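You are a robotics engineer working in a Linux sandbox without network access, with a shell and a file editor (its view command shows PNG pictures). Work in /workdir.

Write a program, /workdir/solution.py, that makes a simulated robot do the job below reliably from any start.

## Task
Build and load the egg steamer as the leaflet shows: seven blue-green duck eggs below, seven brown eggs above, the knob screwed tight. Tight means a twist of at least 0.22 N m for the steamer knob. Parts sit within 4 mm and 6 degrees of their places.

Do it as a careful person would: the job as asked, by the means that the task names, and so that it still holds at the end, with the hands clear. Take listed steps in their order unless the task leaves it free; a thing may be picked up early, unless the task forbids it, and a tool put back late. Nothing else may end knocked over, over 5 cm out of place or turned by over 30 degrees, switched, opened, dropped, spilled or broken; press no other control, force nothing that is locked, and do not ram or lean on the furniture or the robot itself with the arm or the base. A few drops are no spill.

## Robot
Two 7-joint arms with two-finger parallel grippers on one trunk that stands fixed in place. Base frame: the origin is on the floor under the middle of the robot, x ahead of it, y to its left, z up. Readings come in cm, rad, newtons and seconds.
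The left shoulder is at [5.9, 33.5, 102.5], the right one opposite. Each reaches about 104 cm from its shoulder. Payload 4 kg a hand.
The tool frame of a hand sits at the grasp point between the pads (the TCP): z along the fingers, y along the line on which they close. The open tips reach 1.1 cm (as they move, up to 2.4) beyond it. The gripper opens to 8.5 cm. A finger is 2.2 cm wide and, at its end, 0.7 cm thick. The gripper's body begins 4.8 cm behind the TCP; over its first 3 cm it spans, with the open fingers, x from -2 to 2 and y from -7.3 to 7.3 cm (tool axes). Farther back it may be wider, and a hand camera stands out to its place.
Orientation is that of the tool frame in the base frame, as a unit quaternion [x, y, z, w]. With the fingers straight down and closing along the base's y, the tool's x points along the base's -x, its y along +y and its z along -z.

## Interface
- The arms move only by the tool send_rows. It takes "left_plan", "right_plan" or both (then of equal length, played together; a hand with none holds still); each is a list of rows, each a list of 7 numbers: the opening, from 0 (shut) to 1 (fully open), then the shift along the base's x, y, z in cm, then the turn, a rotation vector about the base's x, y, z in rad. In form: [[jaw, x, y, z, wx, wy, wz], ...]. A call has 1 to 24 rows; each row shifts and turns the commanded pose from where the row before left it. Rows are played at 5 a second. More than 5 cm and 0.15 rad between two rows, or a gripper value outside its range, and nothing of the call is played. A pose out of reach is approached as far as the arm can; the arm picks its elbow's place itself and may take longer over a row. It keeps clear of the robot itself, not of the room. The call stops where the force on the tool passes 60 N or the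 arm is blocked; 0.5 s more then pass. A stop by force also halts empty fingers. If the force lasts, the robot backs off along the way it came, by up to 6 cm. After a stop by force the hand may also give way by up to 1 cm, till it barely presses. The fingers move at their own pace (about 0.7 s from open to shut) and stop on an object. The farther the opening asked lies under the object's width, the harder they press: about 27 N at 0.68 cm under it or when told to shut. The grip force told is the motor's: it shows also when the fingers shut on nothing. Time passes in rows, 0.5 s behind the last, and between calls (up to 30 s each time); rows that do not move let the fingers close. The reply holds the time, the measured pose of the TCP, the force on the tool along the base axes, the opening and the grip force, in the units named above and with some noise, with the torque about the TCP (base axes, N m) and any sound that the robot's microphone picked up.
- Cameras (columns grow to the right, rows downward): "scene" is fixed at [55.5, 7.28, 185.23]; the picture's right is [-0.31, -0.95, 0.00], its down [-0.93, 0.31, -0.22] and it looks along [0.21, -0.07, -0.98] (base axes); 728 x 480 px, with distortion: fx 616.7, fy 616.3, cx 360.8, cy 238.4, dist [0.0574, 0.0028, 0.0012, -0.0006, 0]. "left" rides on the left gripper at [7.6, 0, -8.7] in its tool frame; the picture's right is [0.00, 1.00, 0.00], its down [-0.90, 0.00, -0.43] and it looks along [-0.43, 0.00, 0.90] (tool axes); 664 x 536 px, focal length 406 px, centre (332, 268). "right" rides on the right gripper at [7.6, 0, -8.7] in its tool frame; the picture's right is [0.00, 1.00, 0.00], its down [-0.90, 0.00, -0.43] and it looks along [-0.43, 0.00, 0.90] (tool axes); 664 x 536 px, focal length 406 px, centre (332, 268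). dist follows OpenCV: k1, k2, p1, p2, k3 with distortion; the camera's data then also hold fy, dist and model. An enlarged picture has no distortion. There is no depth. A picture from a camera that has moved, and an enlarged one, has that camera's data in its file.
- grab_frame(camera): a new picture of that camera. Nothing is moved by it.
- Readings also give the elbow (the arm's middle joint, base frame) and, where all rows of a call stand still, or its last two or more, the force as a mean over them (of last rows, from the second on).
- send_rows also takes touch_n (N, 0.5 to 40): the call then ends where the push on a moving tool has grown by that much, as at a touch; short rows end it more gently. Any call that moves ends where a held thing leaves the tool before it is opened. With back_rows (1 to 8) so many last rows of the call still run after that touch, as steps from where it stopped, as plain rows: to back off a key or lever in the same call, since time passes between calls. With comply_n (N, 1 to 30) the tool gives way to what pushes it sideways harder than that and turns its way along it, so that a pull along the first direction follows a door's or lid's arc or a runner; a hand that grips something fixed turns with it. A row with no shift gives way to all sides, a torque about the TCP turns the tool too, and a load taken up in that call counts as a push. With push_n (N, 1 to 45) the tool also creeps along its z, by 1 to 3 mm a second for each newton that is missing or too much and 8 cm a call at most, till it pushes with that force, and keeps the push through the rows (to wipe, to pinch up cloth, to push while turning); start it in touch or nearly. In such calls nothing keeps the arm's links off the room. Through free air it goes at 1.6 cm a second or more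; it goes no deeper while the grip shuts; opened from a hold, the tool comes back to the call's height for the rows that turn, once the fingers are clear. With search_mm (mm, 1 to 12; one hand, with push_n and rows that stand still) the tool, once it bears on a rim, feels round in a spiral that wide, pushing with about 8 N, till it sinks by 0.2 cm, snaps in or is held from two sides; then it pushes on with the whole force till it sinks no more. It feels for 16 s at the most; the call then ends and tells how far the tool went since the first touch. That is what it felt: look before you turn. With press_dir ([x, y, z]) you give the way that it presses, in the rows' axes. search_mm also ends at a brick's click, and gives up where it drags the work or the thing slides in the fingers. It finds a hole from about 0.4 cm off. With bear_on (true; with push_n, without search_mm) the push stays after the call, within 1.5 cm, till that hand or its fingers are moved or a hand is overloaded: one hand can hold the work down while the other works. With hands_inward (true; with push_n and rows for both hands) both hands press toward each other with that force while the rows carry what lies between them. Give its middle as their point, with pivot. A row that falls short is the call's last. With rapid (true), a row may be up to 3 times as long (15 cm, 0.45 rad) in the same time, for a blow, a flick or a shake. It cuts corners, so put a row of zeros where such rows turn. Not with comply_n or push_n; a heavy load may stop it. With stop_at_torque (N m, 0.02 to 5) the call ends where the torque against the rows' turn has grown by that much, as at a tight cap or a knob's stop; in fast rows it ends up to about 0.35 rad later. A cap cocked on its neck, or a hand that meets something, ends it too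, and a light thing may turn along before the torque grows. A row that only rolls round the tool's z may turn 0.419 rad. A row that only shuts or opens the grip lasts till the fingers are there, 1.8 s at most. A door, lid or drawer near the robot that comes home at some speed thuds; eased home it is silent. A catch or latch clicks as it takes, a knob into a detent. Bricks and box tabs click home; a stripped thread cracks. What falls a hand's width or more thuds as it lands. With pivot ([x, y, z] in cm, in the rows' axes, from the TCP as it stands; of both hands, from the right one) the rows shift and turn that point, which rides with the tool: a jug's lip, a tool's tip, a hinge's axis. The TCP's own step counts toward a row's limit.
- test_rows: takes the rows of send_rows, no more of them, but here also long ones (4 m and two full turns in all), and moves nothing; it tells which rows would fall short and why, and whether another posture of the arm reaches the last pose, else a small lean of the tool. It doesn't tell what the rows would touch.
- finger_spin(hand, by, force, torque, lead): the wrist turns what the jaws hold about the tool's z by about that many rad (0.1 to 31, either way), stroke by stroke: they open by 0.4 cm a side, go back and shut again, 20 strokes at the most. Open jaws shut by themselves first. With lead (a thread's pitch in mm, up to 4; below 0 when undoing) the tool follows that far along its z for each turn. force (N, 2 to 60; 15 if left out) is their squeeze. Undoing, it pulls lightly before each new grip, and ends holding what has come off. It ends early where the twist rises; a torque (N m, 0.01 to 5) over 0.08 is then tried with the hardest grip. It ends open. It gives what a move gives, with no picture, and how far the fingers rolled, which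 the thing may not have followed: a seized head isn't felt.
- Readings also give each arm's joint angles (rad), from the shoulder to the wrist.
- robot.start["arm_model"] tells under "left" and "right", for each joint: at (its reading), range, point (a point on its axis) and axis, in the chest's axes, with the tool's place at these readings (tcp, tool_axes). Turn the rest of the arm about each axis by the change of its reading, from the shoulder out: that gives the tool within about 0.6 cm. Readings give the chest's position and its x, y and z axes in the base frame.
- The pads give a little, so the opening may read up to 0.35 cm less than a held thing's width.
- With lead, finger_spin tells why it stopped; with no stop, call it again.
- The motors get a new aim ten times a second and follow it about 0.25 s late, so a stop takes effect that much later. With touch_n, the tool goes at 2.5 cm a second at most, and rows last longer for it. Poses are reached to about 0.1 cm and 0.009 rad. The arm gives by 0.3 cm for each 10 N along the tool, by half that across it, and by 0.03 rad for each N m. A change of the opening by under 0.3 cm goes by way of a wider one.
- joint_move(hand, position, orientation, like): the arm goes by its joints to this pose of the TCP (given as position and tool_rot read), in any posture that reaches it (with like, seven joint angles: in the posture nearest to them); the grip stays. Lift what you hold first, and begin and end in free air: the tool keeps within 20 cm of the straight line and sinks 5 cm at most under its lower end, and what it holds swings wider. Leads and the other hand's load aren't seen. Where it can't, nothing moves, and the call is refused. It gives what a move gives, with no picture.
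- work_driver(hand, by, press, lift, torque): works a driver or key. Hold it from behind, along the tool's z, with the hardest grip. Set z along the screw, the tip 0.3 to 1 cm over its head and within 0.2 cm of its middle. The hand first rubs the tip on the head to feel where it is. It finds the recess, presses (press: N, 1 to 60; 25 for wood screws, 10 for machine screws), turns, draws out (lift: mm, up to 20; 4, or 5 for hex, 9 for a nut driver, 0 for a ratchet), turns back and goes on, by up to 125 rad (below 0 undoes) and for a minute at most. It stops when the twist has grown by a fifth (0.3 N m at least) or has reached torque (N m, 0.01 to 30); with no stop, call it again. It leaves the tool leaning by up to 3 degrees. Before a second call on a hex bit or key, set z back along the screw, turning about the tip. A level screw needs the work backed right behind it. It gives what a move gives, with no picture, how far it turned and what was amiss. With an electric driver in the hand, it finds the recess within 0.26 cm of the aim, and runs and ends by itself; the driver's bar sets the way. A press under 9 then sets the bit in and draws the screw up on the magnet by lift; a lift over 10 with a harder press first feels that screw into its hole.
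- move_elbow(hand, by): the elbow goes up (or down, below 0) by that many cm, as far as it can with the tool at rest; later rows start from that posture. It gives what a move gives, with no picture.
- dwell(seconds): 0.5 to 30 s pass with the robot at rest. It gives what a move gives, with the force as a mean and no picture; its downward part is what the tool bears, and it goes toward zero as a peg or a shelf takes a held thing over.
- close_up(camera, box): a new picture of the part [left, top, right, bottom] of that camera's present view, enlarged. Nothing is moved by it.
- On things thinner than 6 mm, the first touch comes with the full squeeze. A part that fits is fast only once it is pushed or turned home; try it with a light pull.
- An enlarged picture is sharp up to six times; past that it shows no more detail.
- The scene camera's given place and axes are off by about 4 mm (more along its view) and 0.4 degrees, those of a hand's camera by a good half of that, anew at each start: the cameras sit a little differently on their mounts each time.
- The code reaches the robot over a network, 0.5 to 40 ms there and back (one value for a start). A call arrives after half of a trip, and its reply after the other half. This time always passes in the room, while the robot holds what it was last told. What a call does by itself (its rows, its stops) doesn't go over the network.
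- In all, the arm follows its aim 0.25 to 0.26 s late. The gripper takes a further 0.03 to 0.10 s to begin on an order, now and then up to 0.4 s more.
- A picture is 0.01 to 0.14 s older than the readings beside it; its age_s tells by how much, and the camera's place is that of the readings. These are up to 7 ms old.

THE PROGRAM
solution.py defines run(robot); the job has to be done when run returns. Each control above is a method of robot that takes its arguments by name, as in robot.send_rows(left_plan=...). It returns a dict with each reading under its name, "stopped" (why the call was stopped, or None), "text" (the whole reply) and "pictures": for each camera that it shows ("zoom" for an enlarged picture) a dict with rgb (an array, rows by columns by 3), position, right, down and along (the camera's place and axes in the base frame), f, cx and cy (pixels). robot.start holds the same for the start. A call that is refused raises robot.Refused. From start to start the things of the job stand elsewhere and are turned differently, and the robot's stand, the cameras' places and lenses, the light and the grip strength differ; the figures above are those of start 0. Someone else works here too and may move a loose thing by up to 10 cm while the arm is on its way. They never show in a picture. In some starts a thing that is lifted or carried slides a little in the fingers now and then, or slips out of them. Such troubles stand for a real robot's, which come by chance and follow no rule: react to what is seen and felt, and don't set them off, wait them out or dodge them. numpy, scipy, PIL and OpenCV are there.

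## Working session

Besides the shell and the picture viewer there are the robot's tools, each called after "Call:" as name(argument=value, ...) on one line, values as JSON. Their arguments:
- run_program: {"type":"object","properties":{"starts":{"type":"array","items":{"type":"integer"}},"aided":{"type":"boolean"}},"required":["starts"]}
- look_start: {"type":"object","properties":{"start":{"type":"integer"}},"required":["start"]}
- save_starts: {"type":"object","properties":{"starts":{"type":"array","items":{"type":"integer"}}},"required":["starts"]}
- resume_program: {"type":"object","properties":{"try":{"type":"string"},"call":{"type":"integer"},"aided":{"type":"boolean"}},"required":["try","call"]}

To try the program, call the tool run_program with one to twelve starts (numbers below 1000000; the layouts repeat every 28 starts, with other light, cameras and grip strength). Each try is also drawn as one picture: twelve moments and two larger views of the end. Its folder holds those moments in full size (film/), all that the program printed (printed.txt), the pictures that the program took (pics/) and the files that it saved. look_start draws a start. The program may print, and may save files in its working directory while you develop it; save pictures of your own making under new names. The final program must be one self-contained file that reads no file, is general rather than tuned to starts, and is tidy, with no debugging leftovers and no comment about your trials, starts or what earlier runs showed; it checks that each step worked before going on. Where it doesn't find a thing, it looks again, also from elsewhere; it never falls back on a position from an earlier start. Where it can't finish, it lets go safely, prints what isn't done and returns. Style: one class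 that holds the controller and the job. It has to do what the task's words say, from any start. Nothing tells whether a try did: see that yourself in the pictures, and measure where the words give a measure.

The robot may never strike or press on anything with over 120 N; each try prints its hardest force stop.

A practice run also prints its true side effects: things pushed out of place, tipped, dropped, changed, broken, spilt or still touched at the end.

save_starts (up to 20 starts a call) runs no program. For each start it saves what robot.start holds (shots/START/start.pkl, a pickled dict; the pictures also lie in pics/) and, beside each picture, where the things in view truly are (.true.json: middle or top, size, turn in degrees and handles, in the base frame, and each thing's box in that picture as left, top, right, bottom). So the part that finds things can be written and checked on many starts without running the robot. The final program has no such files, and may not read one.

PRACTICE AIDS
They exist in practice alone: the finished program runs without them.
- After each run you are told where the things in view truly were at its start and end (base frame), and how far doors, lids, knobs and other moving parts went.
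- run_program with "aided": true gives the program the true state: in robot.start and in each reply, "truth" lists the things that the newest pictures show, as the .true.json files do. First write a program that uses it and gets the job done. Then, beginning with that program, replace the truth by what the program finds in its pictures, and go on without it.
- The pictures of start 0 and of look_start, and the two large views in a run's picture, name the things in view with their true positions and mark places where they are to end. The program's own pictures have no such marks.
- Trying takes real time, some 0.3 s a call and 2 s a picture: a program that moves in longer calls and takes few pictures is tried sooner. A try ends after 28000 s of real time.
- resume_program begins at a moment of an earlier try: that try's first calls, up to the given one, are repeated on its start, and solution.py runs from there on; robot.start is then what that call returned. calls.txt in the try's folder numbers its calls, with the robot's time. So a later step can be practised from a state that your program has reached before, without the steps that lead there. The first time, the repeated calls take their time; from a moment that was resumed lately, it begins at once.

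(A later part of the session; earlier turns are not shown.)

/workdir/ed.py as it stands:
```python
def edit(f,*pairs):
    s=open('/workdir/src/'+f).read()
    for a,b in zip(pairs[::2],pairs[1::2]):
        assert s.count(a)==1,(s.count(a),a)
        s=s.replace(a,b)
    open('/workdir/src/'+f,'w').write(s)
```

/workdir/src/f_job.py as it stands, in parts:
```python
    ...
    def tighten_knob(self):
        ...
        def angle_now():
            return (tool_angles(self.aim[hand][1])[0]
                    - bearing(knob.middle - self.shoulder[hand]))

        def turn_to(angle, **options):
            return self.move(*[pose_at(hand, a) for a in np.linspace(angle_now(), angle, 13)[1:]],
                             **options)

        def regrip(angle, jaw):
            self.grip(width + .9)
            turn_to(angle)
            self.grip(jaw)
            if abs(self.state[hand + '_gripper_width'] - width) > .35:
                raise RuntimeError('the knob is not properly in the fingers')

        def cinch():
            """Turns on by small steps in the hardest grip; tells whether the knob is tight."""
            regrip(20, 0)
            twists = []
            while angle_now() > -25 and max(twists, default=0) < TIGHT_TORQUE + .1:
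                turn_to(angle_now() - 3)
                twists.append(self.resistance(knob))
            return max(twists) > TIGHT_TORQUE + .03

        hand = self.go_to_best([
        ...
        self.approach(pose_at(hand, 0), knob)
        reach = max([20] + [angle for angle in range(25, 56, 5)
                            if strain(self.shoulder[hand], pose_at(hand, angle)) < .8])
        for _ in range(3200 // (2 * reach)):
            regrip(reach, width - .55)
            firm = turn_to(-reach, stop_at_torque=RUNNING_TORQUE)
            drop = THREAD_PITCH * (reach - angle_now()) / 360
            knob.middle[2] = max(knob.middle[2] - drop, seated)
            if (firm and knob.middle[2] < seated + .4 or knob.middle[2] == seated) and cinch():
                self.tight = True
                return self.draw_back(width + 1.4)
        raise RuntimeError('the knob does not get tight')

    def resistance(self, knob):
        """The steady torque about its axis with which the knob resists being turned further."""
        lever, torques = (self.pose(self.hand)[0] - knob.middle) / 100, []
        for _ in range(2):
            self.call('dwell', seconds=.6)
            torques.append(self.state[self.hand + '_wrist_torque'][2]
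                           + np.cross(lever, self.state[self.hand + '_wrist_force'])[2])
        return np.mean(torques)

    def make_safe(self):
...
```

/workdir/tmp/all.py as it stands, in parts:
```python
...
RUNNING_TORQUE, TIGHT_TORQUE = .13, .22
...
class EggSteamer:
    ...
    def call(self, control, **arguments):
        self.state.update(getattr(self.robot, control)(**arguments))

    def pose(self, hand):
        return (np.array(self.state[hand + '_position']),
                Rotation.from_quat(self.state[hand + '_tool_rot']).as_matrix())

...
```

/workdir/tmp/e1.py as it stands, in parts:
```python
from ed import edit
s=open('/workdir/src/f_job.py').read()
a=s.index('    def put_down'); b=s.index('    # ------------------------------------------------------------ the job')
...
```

```bash
cd /workdir && cat > tmp/e_cinch.py <<'EOF'
from ed import edit
edit('f_job.py',
'''            regrip(20, 0)
            twists = []
            while angle_now() > -25 and max(twists, default=0) < TIGHT_TORQUE + .1:
                turn_to(angle_now() - 3)
                twists.append(self.resistance(knob))
            return max(twists) > TIGHT_TORQUE + .03
''',
'''            regrip(20, 0)
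            twists = [0, 0]
            while angle_now() > -25 and min(twists[-2:]) < 1.5 * TIGHT_TORQUE:
                turn_to(angle_now() - 3)
                twists.append(self.resistance(knob))
            return sorted(twists)[-2] > 1.35 * TIGHT_TORQUE
''',
'''            if (firm and knob.middle[2] < seated + .4 or knob.middle[2] == seated) and cinch():
''',
'''            if knob.middle[2] <= seated + .4 * firm and cinch() and cinch():
''',
'''        """The steady torque about its axis with which the knob resists being turned further."""
        lever, torques = (self.pose(self.hand)[0] - knob.middle) / 100, []
        for _ in range(2):
            self.call('dwell', seconds=.6)
            torques.append(self.state[self.hand + '_wrist_torque'][2]
                           + np.cross(lever, self.state[self.hand + '_wrist_force'])[2])
        return np.mean(torques)
''',
'''        """The torque about its axis (N m) with which the knob resists being turned further."""
        lever = (self.pose(self.hand)[0] - knob.middle) / 100
        return (self.state[self.hand + '_wrist_torque'][2]
                + np.cross(lever, self.state[self.hand + '_wrist_force'])[2])
''')
EOF
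./py tmp/e_cinch.py && ./mk && df -h /workdir | tail -1 && du -sh runs
```

```text
/dev/vda        252G  8.6G   73G  11% /
6.9G	runs
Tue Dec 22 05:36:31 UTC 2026
```

Call:
run_program(starts=[168,169,170,171,173,174], aided=true)

```text
start 168: the program ran to its end; ended at 1209 s after 627 calls; force stops 0; side effects: none; picture: runs/031_start168/film.png
truly, at the start (base frame, cm): steamer foot middle [85.1, 2.9, 83.1], turned -99.0 degrees; short spacer middle [64.8, 8.6, 75.9], turned -87.0 degrees; duck egg middle [63.1, 38.2, 77.8], turned 7.0 degrees; duck egg middle [62.9, 32.0, 77.8], turned -11.0 degrees; duck egg middle [62.7, 25.8, 77.8], turned 7.0 degrees; duck egg middle [62.5, 19.6, 77.8], turned 22.0 degrees; duck egg middle [68.6, 34.9, 77.9], turned 5.0 degrees; duck egg middle [68.4, 28.7, 77.8], turned 178.0 degrees; duck egg middle [68.2, 22.5, 77.9], turned -8.0 degrees; egg plate middle [87.5, 29.3, 75.0], turned 8.0 degrees; long spacer middle [70.0, -10.2, 76.7], turned 82.0 degrees; hen egg middle [63.0, -20.5, 77.4], turned 86.0 degrees; hen egg middle [62.5, -26.7, 77.5], turned -47.0 degrees; hen egg middle [62.1, -32.9, 77.5], turned 39.0 degrees; hen egg middle [61.7, -39.1, 77.4], turned -151.0 degrees; hen egg middle [68.3, -24.0, 77.5], turned 16.0 degrees
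truly, at the end (base frame, cm): steamer foot middle [85.2, 2.9, 83.1], turned -99.0 degrees; short spacer middle [85.2, 2.9, 75.9], turned -106.0 degrees; duck egg middle [85.3, 9.7, 78.7], turned 98.0 degrees; duck egg middle [87.9, -3.3, 78.7], turned -79.0 degrees; duck egg middle [91.7, 1.2, 78.7], turned -35.0 degrees; duck egg middle [90.5, 7.0, 78.8], turned -27.0 degrees; duck egg middle [78.5, 1.5, 78.7], turned -175.0 degrees; duck egg middle [79.9, 7.3, 78.7], turned -169.0 degrees; egg plate middle [85.1, 2.9, 78.0], turned -79.0 degrees; long spacer middle [85.2, 2.9, 81.7], turned 10.0 degrees; hen egg middle [88.0, -3.2, 85.8], turned 53.0 degrees; hen egg middle [90.5, 7.2, 85.8], turned 43.0 degrees; hen egg middle [91.8, 1.4, 85.8], turned -1.0 degrees; hen egg middle [82.1, -3.1, 85.8], turned -122.0 degrees; hen egg middle [78.5, 1.5, 85.8], turned 174.0 degrees; hen egg middle [79.9, 7.3, 85.8], turned 49.0 degrees
The steamer is built.

start 169: the program ran to its end; ended at 1410 s after 769 calls; force stops 0; side effects: none; picture: runs/031_start169/film.png
truly, at the start (base frame, cm): steamer foot middle [75.8, 3.0, 83.1], turned -89.0 degrees; short spacer middle [71.8, 19.9, 75.1], turned 1.0 degrees; duck egg middle [58.1, 38.6, 77.8], turned 9.0 degrees; duck egg middle [58.1, 32.4, 77.8], turned -9.0 degrees; duck egg middle [58.2, 26.2, 77.8], turned 9.0 degrees; duck egg middle [58.3, 20.0, 77.8], turned 24.0 degrees; duck egg middle [63.7, 35.6, 77.9], turned 7.0 degrees; duck egg middle [63.8, 29.4, 77.8], turned -180.0 degrees; duck egg middle [63.8, 23.2, 77.9], turned -6.0 degrees; egg plate middle [81.1, 41.5, 75.0], turned 110.0 degrees; long spacer middle [54.7, 8.2, 76.7], turned 16.0 degrees; hen egg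 middle [55.8, -12.5, 77.4], turned 90.0 degrees; hen egg middle [55.8, -18.7, 77.5], turned -43.0 degrees; hen egg middle [55.9, -24.9, 77.5], turned 43.0 degrees; hen egg middle [55.9, -31.1, 77.4], turned -146.0 degrees; hen egg middle [61.4, -15.5, 77.5], turned 20.0 degrees
truly, at the end (base frame, cm): steamer foot middle [75.5, 3.1, 83.1], turned -89.0 degrees; short spacer middle [75.6, 3.1, 75.9], turned 43.0 degrees; duck egg middle [75.8, 9.9, 78.7], turned -65.0 degrees; duck egg middle [82.0, 1.3, 78.8], turned -69.0 degrees; duck egg middle [78.1, -3.2, 78.7], turned -180.0 degrees; duck egg middle [81.0, 7.1, 78.7], turned -158.0 degrees; duck egg middle [72.1, -2.8, 78.7], turned -24.0 degrees; duck egg middle [68.8, 2.0, 78.7], turned -161.0 degrees; duck egg middle [70.4, 7.6, 78.8], turned 98.0 degrees; egg plate middle [75.5, 3.1, 78.0], turned 23.0 degrees; long spacer middle [75.5, 3.1, 81.7], turned -161.0 degrees; hen egg middle [82.0, 1.0, 85.8], turned -58.0 degrees; hen egg middle [81.3, 6.9, 85.8], turned -63.0 degrees; hen egg middle [76.2, 9.9, 85.8], turned 103.0 degrees; hen egg middle [77.9, -3.3, 85.8], turned -57.0 degrees; hen egg middle [72.1, -2.7, 85.8], turned 166.0 degrees
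Setback: the right hand did not get where it was sent.
The steamer is built.

start 170: the program ran to its end; ended at 1250 s after 624 calls; force stops 0; side effects: none; picture: runs/031_start170/film.png
truly, at the start (base frame, cm): steamer foot middle [82.8, 5.4, 83.1], turned -84.0 degrees; short spacer middle [57.5, 29.0, 75.1], turned -120.0 degrees; duck egg middle [63.1, 40.8, 77.8], turned 9.0 degrees; duck egg middle [63.1, 34.6, 77.8], turned -9.0 degrees; duck egg middle [63.1, 28.4, 77.8], turned 9.0 degrees; duck egg middle [63.1, 22.2, 77.8], turned 24.0 degrees; duck egg middle [68.7, 37.7, 77.9], turned 6.0 degrees; duck egg middle [68.7, 31.5, 77.8], turned 180.0 degrees; duck egg middle [68.7, 25.3, 77.9], turned -6.0 degrees; egg plate middle [84.7, 32.2, 75.0], turned -98.0 degrees; long spacer middle [68.0, 13.5, 76.7], turned -178.0 degrees; hen egg middle [64.5, -14.4, 77.4], turned 101.0 degrees; hen egg middle [65.8, -20.5, 77.5], turned -31.0 degrees; hen egg middle [67.0, -26.6, 77.5], turned 55.0 degrees; hen egg middle [68.3, -32.6, 77.4], turned -135.0 degrees; hen egg middle [70.6, -16.3, 77.5], turned 31.0 degrees
truly, at the end (base frame, cm): steamer foot middle [82.6, 5.4, 83.1], turned -84.0 degrees; short spacer middle [82.7, 5.4, 75.9], turned -59.0 degrees; duck egg middle [82.5, 12.1, 78.7], turned 94.0 degrees; duck egg middle [85.7, -0.7, 78.7], turned -94.0 degrees; duck egg middle [89.3, 3.9, 78.7], turned 95.0 degrees; duck egg middle [87.9, 9.7, 78.7], turned 25.0 degrees; duck egg middle [79.8, -0.8, 78.7], turned -121.0 degrees; duck egg middle [76.0, 3.8, 78.8], turned -38.0 degrees; duck egg middle [77.3, 9.5, 78.7], turned -178.0 degrees; egg plate middle [82.6, 5.4, 78.0], turned -128.0 degrees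; long spacer middle [82.7, 5.4, 81.7], turned 48.0 degrees; hen egg middle [79.8, -0.7, 85.8], turned -114.0 degrees; hen egg middle [89.3, 4.0, 85.8], turned -96.0 degrees; hen egg middle [87.9, 9.8, 85.9], turned -14.0 degrees; hen egg middle [85.7, -0.6, 85.8], turned -9.0 degrees; hen egg middle [82.5, 12.3, 85.8], turned 52.0 degrees
The steamer is built.

start 171: the program ran to its end; ended at 1405 s after 716 calls; force stops 0; side effects: none; picture: runs/031_start171/film.png
truly, at the start (base frame, cm): steamer foot middle [82.6, 1.5, 83.1], turned -180.0 degrees; short spacer middle [55.0, -11.0, 75.1], turned 19.0 degrees; duck egg middle [58.5, 37.1, 77.8], turned 17.0 degrees; duck egg middle [59.4, 30.9, 77.8], turned -1.0 degrees; duck egg middle [60.3, 24.8, 77.8], turned 17.0 degrees; duck egg middle [61.1, 18.7, 77.8], turned 32.0 degrees; duck egg middle [64.5, 34.8, 77.9], turned 15.0 degrees; duck egg middle [65.4, 28.7, 77.8], turned -172.0 degrees; duck egg middle [66.2, 22.5, 77.9], turned 2.0 degrees; egg plate middle [82.9, 29.7, 75.0], turned -175.0 degrees; long spacer middle [59.0, -5.0, 77.5], turned 178.0 degrees; hen egg middle [56.1, -17.4, 77.4], turned 90.0 degrees; hen egg middle [56.2, -23.6, 77.5], turned -42.0 degrees; hen egg middle [56.3, -29.8, 77.5], turned 44.0 degrees; hen egg middle [56.4, -36.0, 77.4], turned -146.0 degrees; hen egg middle [61.8, -20.4, 77.5], turned 20.0 degrees
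truly, at the end (base frame, cm): steamer foot middle [82.5, 1.6, 83.1], turned 180.0 degrees; short spacer middle [82.6, 1.6, 75.9], turned 56.0 degrees; duck egg middle [82.7, 8.4, 78.8], turned -89.0 degrees; duck egg middle [89.1, -0.1, 78.7], turned -109.0 degrees; duck egg middle [85.3, -4.6, 78.7], turned -53.0 degrees; duck egg middle [87.9, 5.7, 78.7], turned 15.0 degrees; duck egg middle [79.4, -4.4, 78.7], turned -126.0 degrees; duck egg middle [75.9, 0.2, 78.8], turned 126.0 degrees; duck egg middle [77.4, 5.9, 78.7], turned 171.0 degrees; egg plate middle [82.5, 1.6, 78.0], turned 127.0 degrees; long spacer middle [82.6, 1.6, 81.7], turned 134.0 degrees; hen egg middle [85.4, -4.5, 85.8], turned -61.0 degrees; hen egg middle [89.1, 0.0, 85.8], turned 6.0 degrees; hen egg middle [82.7, 8.4, 85.8], turned 88.0 degrees; hen egg middle [79.5, -4.4, 85.8], turned -118.0 degrees; hen egg middle [87.9, 5.8, 85.8], turned 44.0 degrees
Setback: the plate is not properly in the fingers.
The steamer is built.

start 173: the program ran to its end; ended at 1315 s after 656 calls; force stops 0; side effects: none; picture: runs/031_start173/film.png
truly, at the start (base frame, cm): steamer foot middle [80.5, 6.0, 83.1], turned 89.0 degrees; short spacer middle [66.8, 1.0, 75.1], turned -50.0 degrees; duck egg middle [59.8, 44.7, 77.8], turned 3.0 degrees; duck egg middle [59.2, 38.5, 77.8], turned -14.0 degrees; duck egg middle [58.6, 32.3, 77.8], turned 4.0 degrees; duck egg middle [58.1, 26.2, 77.8], turned 19.0 degrees; duck egg middle [65.1, 41.1, 77.9], turned 1.0 degrees; duck egg middle [64.5, 34.9, 77.8], turned 175.0 degrees; duck egg middle [63.9, 28.7, 77.9], turned -12.0 degrees; egg plate middle [82.9, 36.3, 75.0], turned 96.0 degrees; long spacer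 middle [60.9, 9.8, 77.5], turned -31.0 degrees; hen egg middle [61.6, -12.1, 77.4], turned 85.0 degrees; hen egg middle [61.2, -18.3, 77.5], turned -47.0 degrees; hen egg middle [60.7, -24.5, 77.5], turned 39.0 degrees; hen egg middle [60.3, -30.7, 77.4], turned -151.0 degrees; hen egg middle [67.0, -15.6, 77.5], turned 15.0 degrees
truly, at the end (base frame, cm): steamer foot middle [80.5, 5.9, 83.1], turned 88.0 degrees; short spacer middle [80.6, 5.9, 75.9], turned 27.0 degrees; duck egg middle [85.8, 10.1, 78.7], turned -62.0 degrees; duck egg middle [87.1, 4.4, 78.7], turned -85.0 degrees; duck egg middle [83.4, -0.2, 78.7], turned -79.0 degrees; duck egg middle [80.5, 12.7, 78.7], turned 28.0 degrees; duck egg middle [75.2, 10.1, 78.7], turned 149.0 degrees; duck egg middle [73.9, 4.4, 78.7], turned 158.0 degrees; duck egg middle [77.5, -0.2, 78.8], turned -69.0 degrees; egg plate middle [80.5, 5.9, 78.0], turned -26.0 degrees; long spacer middle [80.6, 5.9, 81.7], turned 165.0 degrees; hen egg middle [83.5, -0.2, 85.9], turned -104.0 degrees; hen egg middle [85.8, 10.2, 85.8], turned -30.0 degrees; hen egg middle [87.2, 4.5, 85.8], turned -12.0 degrees; hen egg middle [77.6, -0.2, 85.8], turned -38.0 degrees; hen egg middle [73.9, 4.4, 85.8], turned -132.0 degrees
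Setback: the plate is not properly in the fingers.
The steamer is built.

start 174: the program ran to its end; ended at 1185 s after 626 calls; force stops 0; side effects: none; picture: runs/031_start174/film.png
truly, at the start (base frame, cm): steamer foot middle [80.0, 5.0, 83.1], turned -90.0 degrees; short spacer middle [63.0, -4.4, 75.9], turned 81.0 degrees; duck egg middle [60.9, 40.1, 77.8], turned 9.0 degrees; duck egg middle [60.9, 33.9, 77.8], turned -9.0 degrees; duck egg middle [60.9, 27.7, 77.8], turned 9.0 degrees; duck egg middle [60.9, 21.5, 77.8], turned 24.0 degrees; duck egg middle [66.5, 37.0, 77.9], turned 7.0 degrees; duck egg middle [66.5, 30.8, 77.8], turned -180.0 degrees; duck egg middle [66.5, 24.6, 77.9], turned -6.0 degrees; egg plate middle [85.8, 35.6, 75.0], turned 27.0 degrees; long spacer middle [67.0, 3.9, 76.7], turned 110.0 degrees; hen egg middle [63.3, -16.3, 77.4], turned 88.0 degrees; hen egg middle [63.1, -22.5, 77.5], turned -44.0 degrees; hen egg middle [63.0, -28.7, 77.5], turned 42.0 degrees; hen egg middle [62.8, -34.9, 77.4], turned -148.0 degrees; hen egg middle [68.8, -19.5, 77.5], turned 18.0 degrees
truly, at the end (base frame, cm): steamer foot middle [80.0, 5.0, 83.1], turned -90.0 degrees; short spacer middle [80.1, 5.0, 75.9], turned 126.0 degrees; duck egg middle [79.9, 11.7, 78.7], turned -74.0 degrees; duck egg middle [86.6, 3.5, 78.7], turned 31.0 degrees; duck egg middle [83.1, -1.1, 78.7], turned 89.0 degrees; duck egg middle [85.2, 9.3, 78.7], turned 21.0 degrees; duck egg middle [77.2, -1.2, 78.7], turned -50.0 degrees; duck egg middle [73.5, 3.3, 78.7], turned 160.0 degrees; duck egg middle [74.6, 9.1, 78.7], turned -132.0 degrees; egg plate middle [80.0, 4.9, 78.0], turned -76.0 degrees; long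 spacer middle [80.1, 4.9, 81.7], turned 22.0 degrees; hen egg middle [83.2, -1.0, 85.8], turned -86.0 degrees; hen egg middle [85.2, 9.4, 85.8], turned -4.0 degrees; hen egg middle [86.7, 3.7, 85.8], turned -37.0 degrees; hen egg middle [77.3, -1.2, 85.8], turned -125.0 degrees; hen egg middle [73.4, 3.3, 85.8], turned -167.0 degrees
The steamer is built.
```

```bash
cd /workdir; for s in 168 169 170 171 173 174; do echo == $s; grep -E "resist" runs/031_start$s/log.txt | awk '{printf "%s ", $2} END {print ""}'; grep TROUBLE runs/031_start$s/log.txt; done; cat tr lg
```

```text
== 168
0.304 0.426 0.457 0.281 0.380 0.416 
== 169
-0.036 0.024 0.032 0.004 0.045 0.068 0.002 0.012 0.027 -0.008 0.050 0.020 0.015 0.051 0.029 0.028 0.023 0.050 0.051 0.027 0.050 0.022 0.033 0.028 0.025 0.037 -0.001 0.026 -0.002 -0.009 0.064 0.042 0.030 0.046 0.033 0.048 0.065 0.025 -0.006 0.037 0.023 0.052 0.009 0.026 0.026 0.019 0.001 0.030 0.032 -0.012 0.032 0.040 -0.002 0.070 -0.014 0.044 0.063 0.019 -0.019 -0.000 0.039 -0.043 0.075 -0.003 0.027 0.001 0.038 0.009 0.047 0.040 0.031 0.021 0.033 0.053 0.009 0.038 0.028 -0.024 0.039 0.003 0.003 0.033 -0.009 0.042 0.014 0.061 0.007 0.044 0.024 0.041 0.269 0.242 0.240 0.245 0.374 0.456 0.370 0.238 0.194 0.280 0.272 0.334 0.387 
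TROUBLE RuntimeError: the right hand did not get where it was sent last fit knob [75.81  3.01 92.78] 0.87 ['do_job', 'do_step', 'tighten_knob', 'regrip', 'turn_to', 'move']
== 170
0.239 0.422 0.349 0.411 0.506 
== 171
0.044 0.063 0.021 0.016 -0.005 0.023 0.034 0.014 0.036 0.061 0.046 0.006 0.017 0.027 -0.004 0.192 0.193 0.239 0.224 0.173 0.200 0.283 0.122 0.415 0.373 0.391 0.183 0.288 0.362 0.249 0.251 0.174 0.258 0.196 0.156 0.316 0.367 0.467 
TROUBLE RuntimeError: the plate is not properly in the fingers last fit plate [82.85 29.69 75.  ] 0.97 ['do_job', 'do_step', 'thread', 'start_on_rod', 'go_to_best', 'travel', 'follow', 'move', 'check_hold']
== 173
0.237 0.279 0.210 0.363 0.366 0.288 0.315 0.558 0.568 
TROUBLE RuntimeError: the plate is not properly in the fingers last fit plate [ 95.26 -26.32  75.  ] 0.94 ['do_job', 'do_step', 'thread', 'take_part', 'pick', 'move', 'check_hold']
== 174
0.289 0.145 0.215 0.169 0.279 0.354 0.405 0.330 0.226 0.267 0.149 0.215 0.119 0.323 0.500 0.502 
#!/bin/bash
# tr run before after : log lines round each trouble
grep -v "^    S \|^    T \|close_up\|^survey" /workdir/runs/$1/log.txt | sed "s/send_ //; s/'stopped in row \([0-9]*\)[^]]\{0,22\}\([^]]*\)/STOP \1 \2/; s/ g[0-9.]* / /; s/  */ /g; s/[{}']//g" | grep -B${2:-8} -A${3:-0} "^TROUBLE" | cut -c1-${4:-230}
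#!/bin/bash
# lg run step_regex [sed range] : compact log of a step (Q=1 keeps joints)
grep -v "^    S \|^    T \|close_up\|settled\|^survey" /workdir/runs/$1/log.txt | awk -v p="^STEP $2" '/^STEP/{on=($0~p)} on' | sed "s/send_ //; s/'stopped in row \([0-9]*\)[^]]\{0,22\}\([^]]*\)/STOP \1 \2/; s/ g[0-9.]* / /; s/  */ /g; s/[{}']//g" | { [ -n "$Q" ] && cat || sed 's/ q\[[^]]*\]//; s/ e\[[^]]*\]//'; } | cut -c1-${W:-190} | sed -n "${3:-1,60}p"
```

View /workdir/runs/031_start169/film.png

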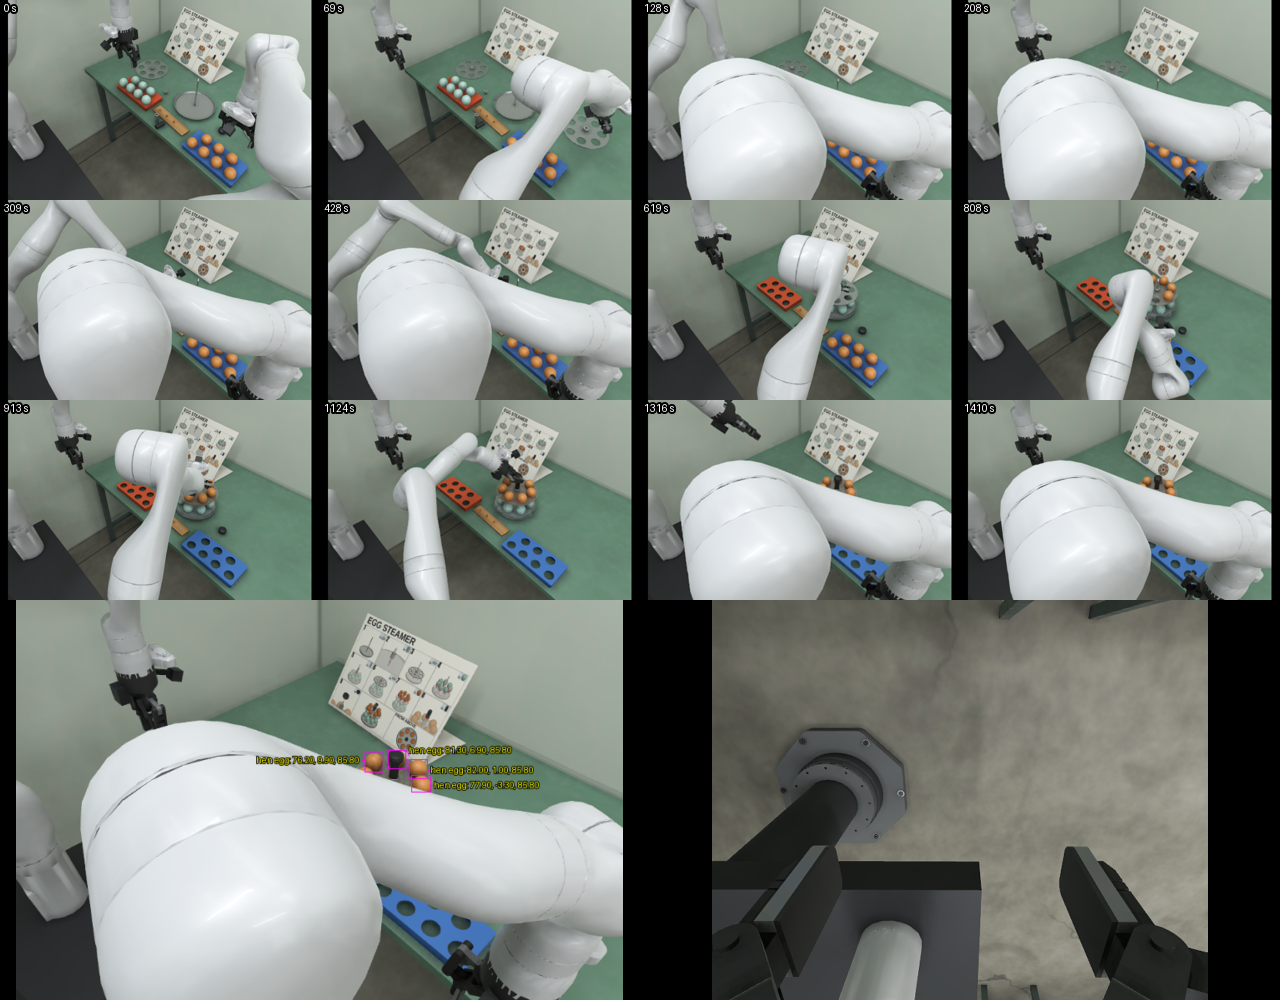

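```bash
cd /workdir && ./tr 031_start169 12 8 260; echo; ./tr 031_start171 12 14 200; echo; ./tr 031_start173 10 14 200
```

```text
 t=1292.9 r n=2 [75.4 3.09 93.21] [14. 50. -0.] F[7.3, -6.5, 1.2] T[0.03, 0.14, 0.01] w3.43 q[ 0.9 0.8 0.5 1.4 -0.4 0.1 -0.1] e[ 27. -10. 130.] 
 resist 0.031
 t=1293.8 r n=2 [75.4 3.1 93.21] [11. 50. 0.] F[7.3, -6.7, 1.8] T[0.02, 0.13, 0.0] w3.43 q[ 0.9 0.9 0.6 1.4 -0.4 0.2 -0.1] e[ 26. -8. 129.] 
 resist 0.021
 t=1294.7 r n=2 [75.39 3.1 93.21] [ 8. 50. 0.] F[7.2, -7.0, 2.6] T[0.1, 0.16, 0.01] w3.43 q[ 1. 0.9 0.7 1.4 -0.4 0.2 -0.2] e[ 25. -6. 128.] 
 resist 0.033
 t=1295.7 r n=2 [75.39 3.11 93.21] [ 5. 50. 0.] F[8.6, -7.4, 1.7] T[0.08, 0.07, 0.03] w3.43 q[ 1. 0.9 0.8 1.4 -0.5 0.3 -0.3] e[ 24. -4. 127.] 
 resist 0.053
 t=1296.6 r n=2 [75.39 3.12 93.21] [ 2. 50. 0.] F[7.8, -6.5, 2.4] T[0.13, 0.09, -0.01] w3.43 q[ 1.1 1. 0.9 1.3 -0.5 0.3 -0.3] e[ 23. -2. 125.] 
 resist 0.009
 t=1298.8 r n=1 [75.39 3.11 93.21] [ 2. 50. 0.] F[-0.4, -0.4, 0.5] T[0.01, 0.01, -0.02] w4.43 q[ 1.1 1. 0.9 1.3 -0.5 0.3 -0.3] e[ 23. -2. 126.] 
 t=1302.1 r n=13 [75.32 3.41 92.96] [83. 50. -0.] F[0.5, 0.4, 0.7] T[0.01, 0.0, 0.02] w4.43 q[-0. 1.2 -0.8 0.8 -0. 1. 1.3] e[ 45. -35. 118.] 
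TROUBLE RuntimeError: the right hand did not get where it was sent last fit knob [75.81 3.01 92.78] 0.87 [do_job, do_step, tighten_knob, regrip, turn_to, move]
 t=1303.0 r n=1 [75.32 3.41 92.95] [83. 50. -0.] F[0.6, -0.3, 0.0] T[0.01, 0.04, 0.02] w5.26 q[-0. 1.2 -0.8 0.8 -0. 1. 1.3] e[ 45. -35. 118.] 
 t=1304.8 r n=6 [74.93 0.45 95.61] [83. 50. -0.] F[0.2, -0.1, 0.0] T[0.01, 0.01, 0.0] w5.26 q[-0.1 1.2 -0.9 0.8 -0.1 1. 1.3] e[ 44. -37. 120.] 
 t=1308.9 r n=14 [ 43.91 -19.93 120.05] [ 0. 40. 0.] F[0.2, 0.3, -1.0] T[0.0, -0.02, 0.01] w8.52 q[-0.3 -0.3 -0.6 1.8 0.1 0.9 -0.4] e[ -6. -29. 143.] 
 settled 0.05 cm 0.19 deg
 view 81
 t=1312.7 joint r n=0 [ 37.99 -43.04 98.03] [-0. -0. 0.] F[-0.3, -0.3, 0.6] T[0.01, -0.03, -0.02] w8.52 q[-0.3 0.1 -0. 1.9 0. 1.1 0.3] e[ 12. -35. 144.] hand: right 
 t=1316.0 l n=11 [ 44.07 20.03 120.06] [-0. 40. 0.] F[0.1, -1.0, -0.7] T[0.01, -0.05, -0.01] w8.52 q[-0.6 -0.4 -0.8 1.8 -0.2 1. -0.1] e[ -7. 24. 142.] 
 settled 0.03 cm 0.11 deg

 t=293.5 grab_frame scene
 t=298.0 l n=17 [37.83 42.97 97.95] [-0. 0. 0.] F[-0.5, -0.1, -0.4] T[0.04, 0.01, -0.02] w3.32 q[ 0. 0.1 0.4 2. -0.1 1.1 0.4] e[ 12. 33. 144.] 
STEP plate 1 t=298.0 wall=453 call=123
 t=302.2 l n=14 [77.28 31.17 80.6 ] [-15. 52. 0.] F[0.6, 0.3, 1.4] T[0.01, 0.04, 0.04] w4.21 q[-0.5 1.1 -0.7 1.7 -0.3 -0.4 1.1] e[ 38. 53. 122.] 
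 grasp plate left cost -2.53 jaw 4.2 hold [-0.77 0. 2.03] tilt 52 of 22
 settled 0.04 cm 0.16 deg
 view 22
 find plate score 0.97 at [82.85 29.69 75. ] d [ 0.01 -0.03 -0. ] turn [ 0. 0. -0.02]
 t=307.0 l n=15 [81.69 30.05 76.78] [-15. 52. -0.] F[0.5, -0.5, 0.1] T[0.02, 0.0, 0.04] w4.21 q[-0.5 1.2 -0.7 1.6 -0.4 -0.4 1.1] e[ 41. 51. 117.] touch_n: 4 
 t=308.6 l n=1 [81.7 30.05 76.78] [-15. 52. 0.] F[-0.6, 0.2, 0.6] T[0.09, -0.02, -0.04] w2.39 q[-0.5 1.2 -0.7 1.6 -0.4 -0.4 1.1] e[ 41. 51. 117.] 
 t=310.2 l n=5 [81.67 30.02 79.9 ] [-15. 52. 0.] F[0.4, 0.4, -1.1] T[0.04, 0.05, 0.01] w2.39 q[-0.5 1.1 -0.7 1.6 -0.4 -0.3 1.1] e[ 40. 50. 121.] 
 t=313.3 l n=11 [72.33 16.28 89.89] [-20. 52. -0.] F[-2.3, -3.1, 2.5] T[0.28, 0.18, 0.21] w1.74 q[-0.3 0.8 -0.7 1.8 -0.6 -0.4 1. ] e[ 35. 42. 131.] [STOP 8 thing left the tool; the commanded pose is n
TROUBLE RuntimeError: the plate is not properly in the fingers last fit plate [82.85 29.69 75. ] 0.97 [do_job, do_step, thread, start_on_rod, go_to_best, travel, follow, move, check_hold]
 t=315.0 l n=1 [72.34 16.05 89.98] [-20. 52. -0.] F[0.8, 0.4, 0.1] T[0.03, 0.0, -0.02] w2.52 q[-0.3 0.8 -0.7 1.8 -0.6 -0.4 1. ] e[ 36. 41. 131.] 
 t=316.8 l n=6 [69.29 17.69 92.06] [-20. 52. 0.] F[-0.4, 0.2, 0.2] T[0.0, -0.02, 0.0] w2.52 q[-0.3 0.7 -0.7 1.9 -0.6 -0.4 1. ] e[ 32. 42. 134.] 
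 t=322.1 l n=12 [ 44.08 20.17 119.81] [ 0. 40. 1.] F[0.6, -0.7, 0.5] T[-0.01, 0.01, -0.01] w8.51 q[ 0.1 -0.2 -0.4 1.8 -2.9 -1. 2.6] e[ -3. 35. 143.] 
 view 23
 t=334.2 joint l n=0 [38.03 43.02 97.99] [ 0. 0. -0.] F[0.4, 0.8, 0.3] T[0.0, 0.0, 0.0] w8.51 q[-0.3 0.1 0. 1.9 -0. 1.1 0.3] e[ 12. 35. 144.] hand: left 
 t=337.6 r n=11 [ 43.99 -19.79 120.26] [ 0. 40. 0.] F[0.6, 1.0, 1.1] T[-0.01, 0.03, 0.04] w8.51 q[ 0.6 -0.2 -0. 1.8 0.4 1. -0.7] e[ -1. -38. 144.] 
 view 24
 t=360.3 r n=13 [43.27 -4.22 84.15] [-10. 65. 0.] F[0.0, -0.3, 0.1] T[-0.02, -0.02, -0.01] w8.51 q[ 0.9 1. -0.5 2.2 1.7 1.6 -3. ] e[ 28. -5. 126.] 
 settled 0.05 cm 0.10 deg
 view 25
 speck [52.75 -5.75 77.15] [(knob, 0.0, 75.4, 0.75), (knob, 25.0, 76.1, 0.73), (knob, 90.0, 76.1, 0.44)]
 t=372.5 r n=15 [ 37.84 -43.04 97.85] [-0. 0. -0.] F[0.0, -0.9, -0.1] T[-0.01, -0.01, 0.02] w8.51 q[ 0. 0.1 0.4 2. -0.1 1.1 0.4] e[ 12. -33. 144.] 
 t=377.9 r n=15 [ 49.53 -15.11 83.54] [70. 65. 0.] F[-0.2, -0.6, 0.0] T[-0.01, 0.02, -0.03] w8.51 q[-0.1 0.9 0.3 2.2 -1.7 1.3 3.1] e[ 40. -35. 127.] 
 settled 0.04 cm 0.00 deg

 t=597.0 r n=18 [ 38. -42.97 97.79] [-0. 0. 0.] F[0.2, -0.5, -0.2] T[0.03, 0.02, 0.01] w3.25 q[-0.5 0.2 -0.2 1.9 0. 1.1 0.3] e[ 11. -37. 144.] 
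STEP plate 10 t=597.0 wall=889 call=298
 t=601.9 r n=17 [ 89.44 -26.83 80.65] [ 4. 52. 1.] F[-0.6, -0.2, 0.0] T[0.01, -0.05, -0.03] w4.15 q[ 0.1 1.1 0. 1.3 0.2 -0.1 -0.2] e[ 43. -31. 122.] 
 grasp plate right cost -2.48 jaw 4.2 hold [-0.77 0. 2.03] tilt 52 of 14
 settled 0.03 cm 0.11 deg
 view 49
 find plate score 0.94 at [ 95.26 -26.32 75. ] d [-0.05 -0.08 0. ] turn [ 0. -0.01 0.04]
 t=606.6 r n=15 [ 94.14 -26.44 76.92] [ 5. 52. -0.] F[0.1, -0.2, 0.1] T[0.01, -0.04, -0.03] w4.15 q[ 0.1 1.2 0. 1. 0.2 -0. -0.2] e[ 46. -30. 116.] touch_n: 4 
 t=607.8 r n=1 [ 94.22 -26.44 76.97] [ 5. 52. -0.] F[-0.2, -0.3, 1.5] T[0.15, -0.02, 0.12] w2.39 q[ 0.1 1.2 -0. 1. 0.2 -0. -0.2] e[ 46. -31. 116.] 
 t=609.3 r n=5 [ 94.23 -26.39 79.98] [ 5. 52. -0.] F[0.2, 0.1, 0.3] T[-0.01, 0.01, 0.0] w1.6 q[ 0.1 1.2 -0. 1. 0.2 0. -0.2] e[ 45. -31. 118.] 
TROUBLE RuntimeError: the plate is not properly in the fingers last fit plate [ 95.26 -26.32 75. ] 0.94 [do_job, do_step, thread, take_part, pick, move, check_hold]
 t=610.2 r n=1 [ 94.18 -26.4 79.92] [ 5. 52. -0.] F[-0.4, 0.4, 0.5] T[0.02, -0.02, 0.0] w2.42 q[ 0.1 1.2 -0. 1. 0.2 0. -0.2] e[ 45. -31. 118.] 
 t=611.9 r n=6 [ 90.97 -26.68 82.33] [ 5. 52. -0.] F[-0.5, 0.5, 0.7] T[0.0, 0.01, 0.02] w2.42 q[ 0.1 1.1 0. 1.2 0.2 -0.1 -0.2] e[ 43. -31. 122.] 
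 t=616.5 r n=18 [ 43.98 -20.03 119.94] [ 0. 40. -0.] F[0.7, 0.0, -0.5] T[0.05, -0.01, 0.02] w8.49 q[ 0.9 -0.2 0.2 1.8 0.5 1.1 -0.8] e[ 1. -41. 143.] 
 view 50
 t=621.6 joint r n=0 [ 37.94 -42.99 98.01] [ 0. -0. 0.] F[-0.4, -0.1, -0.7] T[-0.03, 0.0, 0.01] w8.49 q[-0.3 0.1 0.1 1.9 -0. 1.1 0.3] e[ 12. -35. 144.] hand: right 
 t=624.7 l n=11 [ 43.92 20.12 120. ] [ 0. 40. 0.] F[0.2, 0.3, -1.1] T[-0.02, -0.02, 0.02] w8.53 q[-0.5 -0.3 -0.7 1.8 -0. 0.9 -0.3] e[ -6. 27. 142.] 
 settled 0.03 cm 0.00 deg
 view 51
 t=653.8 l n=13 [58.98 12.36 83.86] [24. 65. 0.] F[0.1, -0.2, 0.6] T[0.03, -0.01, 0.01] w8.53 q[ 1.5 1.3 1.1 2. 1.1 0.2 -2.6] e[ 9. -7. 114.] 
 settled 0.04 cm 0.11 deg
 view 52
 speck [67.75 16.25 77.15] [(knob, 25.0, 76.1, 0.82), (knob, 0.0, 75.4, 0.79), (knob, 90.0, 76.1, 0.44)]
 t=661.9 l n=13 [38.06 43.1 98.08] [ 0. 0. -0.] F[0.3, 0.0, -0.1] T[-0.04, -0.02, -0.01] w8.53 q[ 0.8 0.6 1.7 2. 2.5 -1.3 -2.1] e[ 23. 17. 138.] 
 t=673.8 joint l n=0 [38.04 42.99 97.97] [ 0. -0. 0.] F[-0.5, -0.6, -0.5] T[0.0, 0.04, -0.04] w8.53 q[-0.3 0.1 0. 1.9 -0. 1.1 0.3] e[ 11. 35. 144.] hand: left 
```

```bash
cd /workdir && grep -h "^TROUBLE" runs/*/log.txt | sed 's/ last fit.*\[.do_job/ [/' | sort | uniq -c | sort -rn | cut -c1-200 | head -40; ./lg 031_start169 "knob" '1,30'; ./lg 031_start169 "tightening" '1,40'
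```

```text
     23 TROUBLE Traceback (most recent call last):
     14 TROUBLE RuntimeError: not found: tightening [', 'do_step', 'survey']
      4 TROUBLE RuntimeError: the left hand did not get where it was sent [', 'do_step', 'survey', 'find_small_parts', 'view_of', 'face', 'go_to_best', 'travel', 'move']
      4 TROUBLE RuntimeError: the knob is not where it was expected [', 'do_step', 'tighten_knob', 'find']
      4 TROUBLE RuntimeError: not found: long spacer, knob [', 'do_step', 'survey']
      4 TROUBLE RuntimeError: no pose for this step can be reached [', 'do_step', 'thread', 'take_part', 'put_down', 'go_to_best']
      3 TROUBLE RuntimeError: not found: duck egg [', 'do_step', 'survey']
      3 TROUBLE RuntimeError: no pose for this step can be reached [', 'do_step', 'survey', 'find_small_parts', 'view_of', 'face', 'go_to_best']
      2 TROUBLE RuntimeError: the right hand did not get where it was sent [', 'do_step', 'start_knob', 'move']
      2 TROUBLE RuntimeError: the plate is not properly in the fingers [', 'do_step', 'thread', 'start_on_rod', 'go_to_best', 'travel', 'move', 'check_hold']
      2 TROUBLE RuntimeError: the plate does not reach its seat [', 'do_step', 'thread']
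      2 TROUBLE RuntimeError: the duck egg is not where it was expected [', 'do_step', 'load_egg', 'find']
      1 TROUBLE RuntimeError: the short spacer is not where it was expected [', 'do_step', 'thread', 'take_part', 'pick', 'find']
      1 TROUBLE RuntimeError: the short spacer does not reach its seat [', 'do_step', 'thread']
      1 TROUBLE RuntimeError: the rod is not where it was expected [', 'do_step', 'thread', 'start_on_rod', 'find']
      1 TROUBLE RuntimeError: the rod is not where it was expected [', 'do_step', 'start_knob', 'start_on_rod', 'find']
      1 TROUBLE RuntimeError: the right hand did not get where it was sent [', 'do_step', 'tighten_knob', 'turn_to', 'move']
      1 TROUBLE RuntimeError: the right hand did not get where it was sent [', 'do_step', 'tighten_knob', 'regrip', 'turn_to', 'move']
      1 TROUBLE RuntimeError: the plate moved while it was looked at [', 'do_step', 'calibrate']
      1 TROUBLE RuntimeError: the plate is not where it was expected [', 'do_step', 'load_egg', 'review_plate', 'find']
      1 TROUBLE RuntimeError: the plate is not properly in the fingers [', 'do_step', 'thread', 'take_part', 'pick', 'move', 'check_hold']
      1 TROUBLE RuntimeError: the plate is not properly in the fingers [', 'do_step', 'thread', 'start_on_rod', 'go_to_best', 'travel', 'follow', 'move', 'check_hold']
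      1 TROUBLE RuntimeError: the left hand did not get where it was sent [', 'do_step', 'start_knob', 'move']
      1 TROUBLE RuntimeError: the knob is not where it was expected [', 'do_step', 'start_knob', 'take_part', 'pick', 'find']
      1 TROUBLE RuntimeError: not found: tightening, long spacer [', 'do_step', 'survey']
      1 TROUBLE RuntimeError: not found: long spacer [', 'do_step', 'survey']
STEP knob 19 t=917.3 wall=1423 call=494
 t=923.6 r n=14 [ 67.76 -17.58 80.87] [14. 45. 0.] F[0.3, -0.8, 0.2] T[0.0, -0.02, 0.03] w5.18 
 grasp knob right cost -2.83 jaw 5.1 hold [-0.57 0. 1.52] tilt 45 of 194
 view 77
 find knob score 0.77 at [ 72.47 -16.27 75.15] d [ 0.01 0.03 -0. ] turn [-0. 0. -4.]
 t=928.4 r n=15 [ 71.83 -16.51 76.58] [15. 45. -0.] F[0.2, -0.3, -1.1] T[-0.01, 0.01, 0.02] w5.18 touch_n: 4 
 t=929.5 r n=1 [ 71.83 -16.51 76.61] [15. 45. -0.] F[0.5, 0.2, 0.8] T[0.01, 0.01, 0.0] w3.57 
 t=931.0 r n=5 [ 71.89 -16.65 79.75] [15. 45. -0.] F[0.1, -0.1, -0.3] T[-0.01, -0.01, 0.01] w3.57 
 t=934.5 r n=9 [71.88 -4.52 96.09] [63. 45. -1.] F[-0.2, 0.3, -0.5] T[0.02, -0.01, 0.02] w3.57 
 view 78
 hold knob [-0.56 0. 1.51] score 0.82 -> d [-0.08 -0.01 0.04] turn [ 0.02 -0. 0.02]
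 view 79
 find rod score 0.88 at [75.73 3. 83.13] d [-0.03 -0.02 0. ] turn [ 0. -0. 0.]
 t=938.7 r n=6 [75.42 2.39 95.56] [63. 45. -1.] F[-0.5, -0.9, -0.9] T[-0.01, 0.03, -0.01] w3.57 
 t=940.5 r n=10 [75.46 2.41 94.34] [63. 45. -0.] F[0.5, 0.2, -0.1] T[0.05, 0.03, -0.02] w3.57 touch_n: 2.5 [STOP 6 ce]
 t=950.7 r n=3 [75.49 2.42 94.33] [64. 45. -0.] F[1.0, 0.5, -0.3] T[-0.06, 0.01, 0.0] w3.57 push_n: 4, search_mm: 3, press_dir: [0, 0, -1] [the right tool went since the first touch: [0.03, 
 t=953.6 r n=12 [75.16 3.09 94.3 ] [-8. 45. -0.] F[-1.6, 1.2, -0.9] T[0.03, -0.02, 0.01] w3.57 stop_at_torque: 0.13 
 t=954.6 r n=1 [75.16 3.08 94.31] [-8. 45. -0.] F[0.0, 0.3, 0.4] T[0.0, -0.02, 0.0] w4.96 
 t=956.3 r n=6 [ 70.94 3.71 100.04] [-7. 45. -0.] F[-0.2, -0.6, 0.1] T[0.0, 0.01, 0.01] w4.96 
 t=956.3 grab_frame scene
 t=960.9 r n=17 [ 38.01 -43.05 98.08] [-0. 0. -0.] F[0.4, 0.2, 0.9] T[0.03, -0.01, 0.03] w4.96 
STEP tightening 20 t=960.9 wall=1506 call=516
 t=965.5 r n=17 [71.21 0.48 97.56] [28. 50. -0.] F[0.6, 0.0, 0.4] T[0.01, 0.02, -0.04] w4.96 
 view 80
 find knob score 0.87 at [75.81 3.01 92.78] d [0.05 0.02 0. ] turn [-0. 0. 0.]
 t=970.3 r n=15 [75.37 2.77 93.64] [28. 50. -0.] F[0.5, 0.7, 0.0] T[0.01, 0.04, -0.01] w4.96 touch_n: 4 
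 t=971.0 r n=1 [75.37 2.77 93.65] [28. 50. -0.] F[-0.3, -0.8, 0.9] T[-0.03, 0.0, 0.02] w4.45 
 t=973.6 r n=10 [75.74 2.55 93.71] [83. 50. -0.] F[0.2, 0.1, 0.3] T[0.01, -0.02, 0.01] w4.45 
 t=974.5 r n=1 [75.73 2.55 93.7 ] [83. 50. -0.] F[-0.3, -0.5, -0.3] T[0.02, 0.02, -0.02] w3.52 
 t=978.5 r n=17 [75.4 3.2 93.67] [-27. 50. -0.] F[1.5, -1.1, -0.6] T[0.02, 0.05, -0.02] w3.52 stop_at_torque: 0.13 
 t=979.5 r n=1 [75.37 3.28 93.7 ] [-27. 50. -0.] F[-0.1, -0.5, -0.2] T[-0.02, -0.02, 0.04] w4.43 
 t=983.5 r n=17 [75.78 2.54 93.64] [83. 50. -0.] F[0.2, 0.4, 0.1] T[0.03, 0.01, -0.01] w4.43 
 t=984.4 r n=1 [75.74 2.54 93.65] [83. 50. -0.] F[0.0, -0.5, 0.0] T[-0.01, -0.01, 0.0] w3.58 
 t=988.5 r n=17 [75.38 3.22 93.65] [-27. 50. -0.] F[0.0, -2.5, -0.1] T[-0.04, 0.03, -0.02] w3.54 stop_at_torque: 0.13 
 t=989.4 r n=1 [75.38 3.38 93.64] [-27. 50. -0.] F[-0.6, 0.8, -0.1] T[-0.02, -0.01, 0.01] w4.43 
 t=993.4 r n=17 [75.66 2.57 93.66] [82. 50. 0.] F[-0.4, -0.8, -0.6] T[0.0, 0.01, 0.0] w4.43 
 t=994.9 r n=1 [75.74 2.55 93.66] [82. 50. 0.] F[0.2, 0.1, 0.3] T[0.05, -0.02, -0.01] w3.53 
 t=998.9 r n=17 [75.37 3.23 93.64] [-27. 50. -0.] F[5.1, -0.3, 0.0] T[0.04, -0.02, 0.0] w3.48 stop_at_torque: 0.13 
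 t=1000.3 r n=1 [75.36 3.22 93.64] [-27. 50. -0.] F[0.1, -0.2, 0.4] T[-0.01, 0.0, 0.03] w4.38 
 t=1004.3 r n=17 [75.73 2.53 93.6 ] [83. 50. -0.] F[-0.5, 0.3, 0.5] T[0.03, 0.02, -0.01] w4.38 
 t=1005.4 r n=1 [75.73 2.52 93.6 ] [82. 50. -0.] F[0.1, -0.6, 0.3] T[-0.03, 0.01, -0.01] w3.54 
 t=1009.5 r n=17 [75.37 3.23 93.6 ] [-28. 50. -0.] F[2.0, -1.5, 0.1] T[0.06, 0.03, 0.0] w3.54 stop_at_torque: 0.13 
 t=1010.4 r n=1 [75.28 3.43 93.54] [-27. 50. -0.] F[-0.1, 0.9, -0.8] T[-0.01, 0.01, 0.02] w4.39 
 t=1014.4 r n=17 [75.63 2.66 93.57] [82. 50. -0.] F[0.6, 0.0, -0.1] T[-0.01, 0.0, 0.03] w4.39 
 t=1015.4 r n=1 [75.73 2.58 93.6 ] [82. 50. -0.] F[1.5, -0.9, 0.1] T[-0.03, 0.02, 0.01] w3.42 
 t=1019.4 r n=17 [75.39 3.23 93.55] [-28. 50. -0.] F[3.2, -1.6, -0.1] T[-0.02, 0.05, 0.0] w3.49 stop_at_torque: 0.13 
 t=1020.3 r n=1 [75.22 3.46 93.55] [-28. 50. -0.] F[-0.4, -0.5, 0.4] T[0.01, -0.01, -0.01] w4.49 
 t=1024.4 r n=17 [75.65 2.69 93.52] [83. 50. -0.] F[1.1, -0.5, 0.4] T[0.02, 0.06, 0.02] w4.49 
 t=1025.3 r n=1 [75.74 2.66 93.56] [83. 50. -0.] F[2.8, -0.1, 0.2] T[-0.01, 0.0, -0.02] w3.56 
 t=1029.3 r n=17 [75.46 3.17 93.5 ] [-28. 50. 0.] F[6.6, -1.4, 0.2] T[-0.01, -0.01, 0.05] w3.56 stop_at_torque: 0.13 
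 t=1030.7 r n=1 [75.45 3.17 93.49] [-28. 50. 0.] F[-0.4, -0.2, 0.2] T[0.01, -0.01, 0.05] w4.38 
 t=1034.7 r n=17 [75.69 2.69 93.45] [83. 50. -0.] F[0.5, 0.1, 0.7] T[0.01, -0.01, 0.03] w4.38 
 t=1035.6 r n=1 [75.74 2.68 93.43] [82. 50. -0.] F[1.9, 0.2, 1.0] T[-0.03, 0.01, 0.01] w3.45 
 t=1039.7 r n=17 [75.5 3.15 93.38] [-27. 50. -0.] F[4.7, -2.1, 0.8] T[0.0, 0.07, 0.05] w3.45 stop_at_torque: 0.13 
 t=1041.0 r n=1 [75.49 3.14 93.37] [-27. 50. -0.] F[0.1, 0.2, -0.2] T[-0.02, 0.02, 0.0] w4.49 
 t=1045.1 r n=17 [75.65 2.79 93.38] [82. 50. 0.] F[-0.4, 0.8, 0.1] T[0.01, 0.0, 0.0] w4.49 
 t=1046.0 r n=1 [75.72 2.76 93.39] [83. 50. -0.] F[3.5, -0.6, -0.2] T[0.02, -0.02, -0.01] w3.56 
 t=1050.0 r n=17 [75.53 3.12 93.38] [-28. 50. 0.] F[8.8, -0.8, 0.4] T[-0.04, 0.03, 0.04] w3.56 stop_at_torque: 0.13 
 t=1051.4 r n=1 [75.53 3.12 93.37] [-28. 50. 0.] F[-0.3, 0.1, -0.2] T[0.0, -0.05, -0.01] w4.46 
 t=1055.6 r n=17 [75.61 2.71 93.51] [83. 50. -0.] F[-0.3, 0.2, -0.7] T[-0.03, 0.0, -0.03] w4.46 
 t=1056.5 r n=1 [75.72 2.69 93.45] [83. 50. -0.] F[4.5, 1.7, -0.3] T[-0.01, 0.07, -0.01] w3.55 
```

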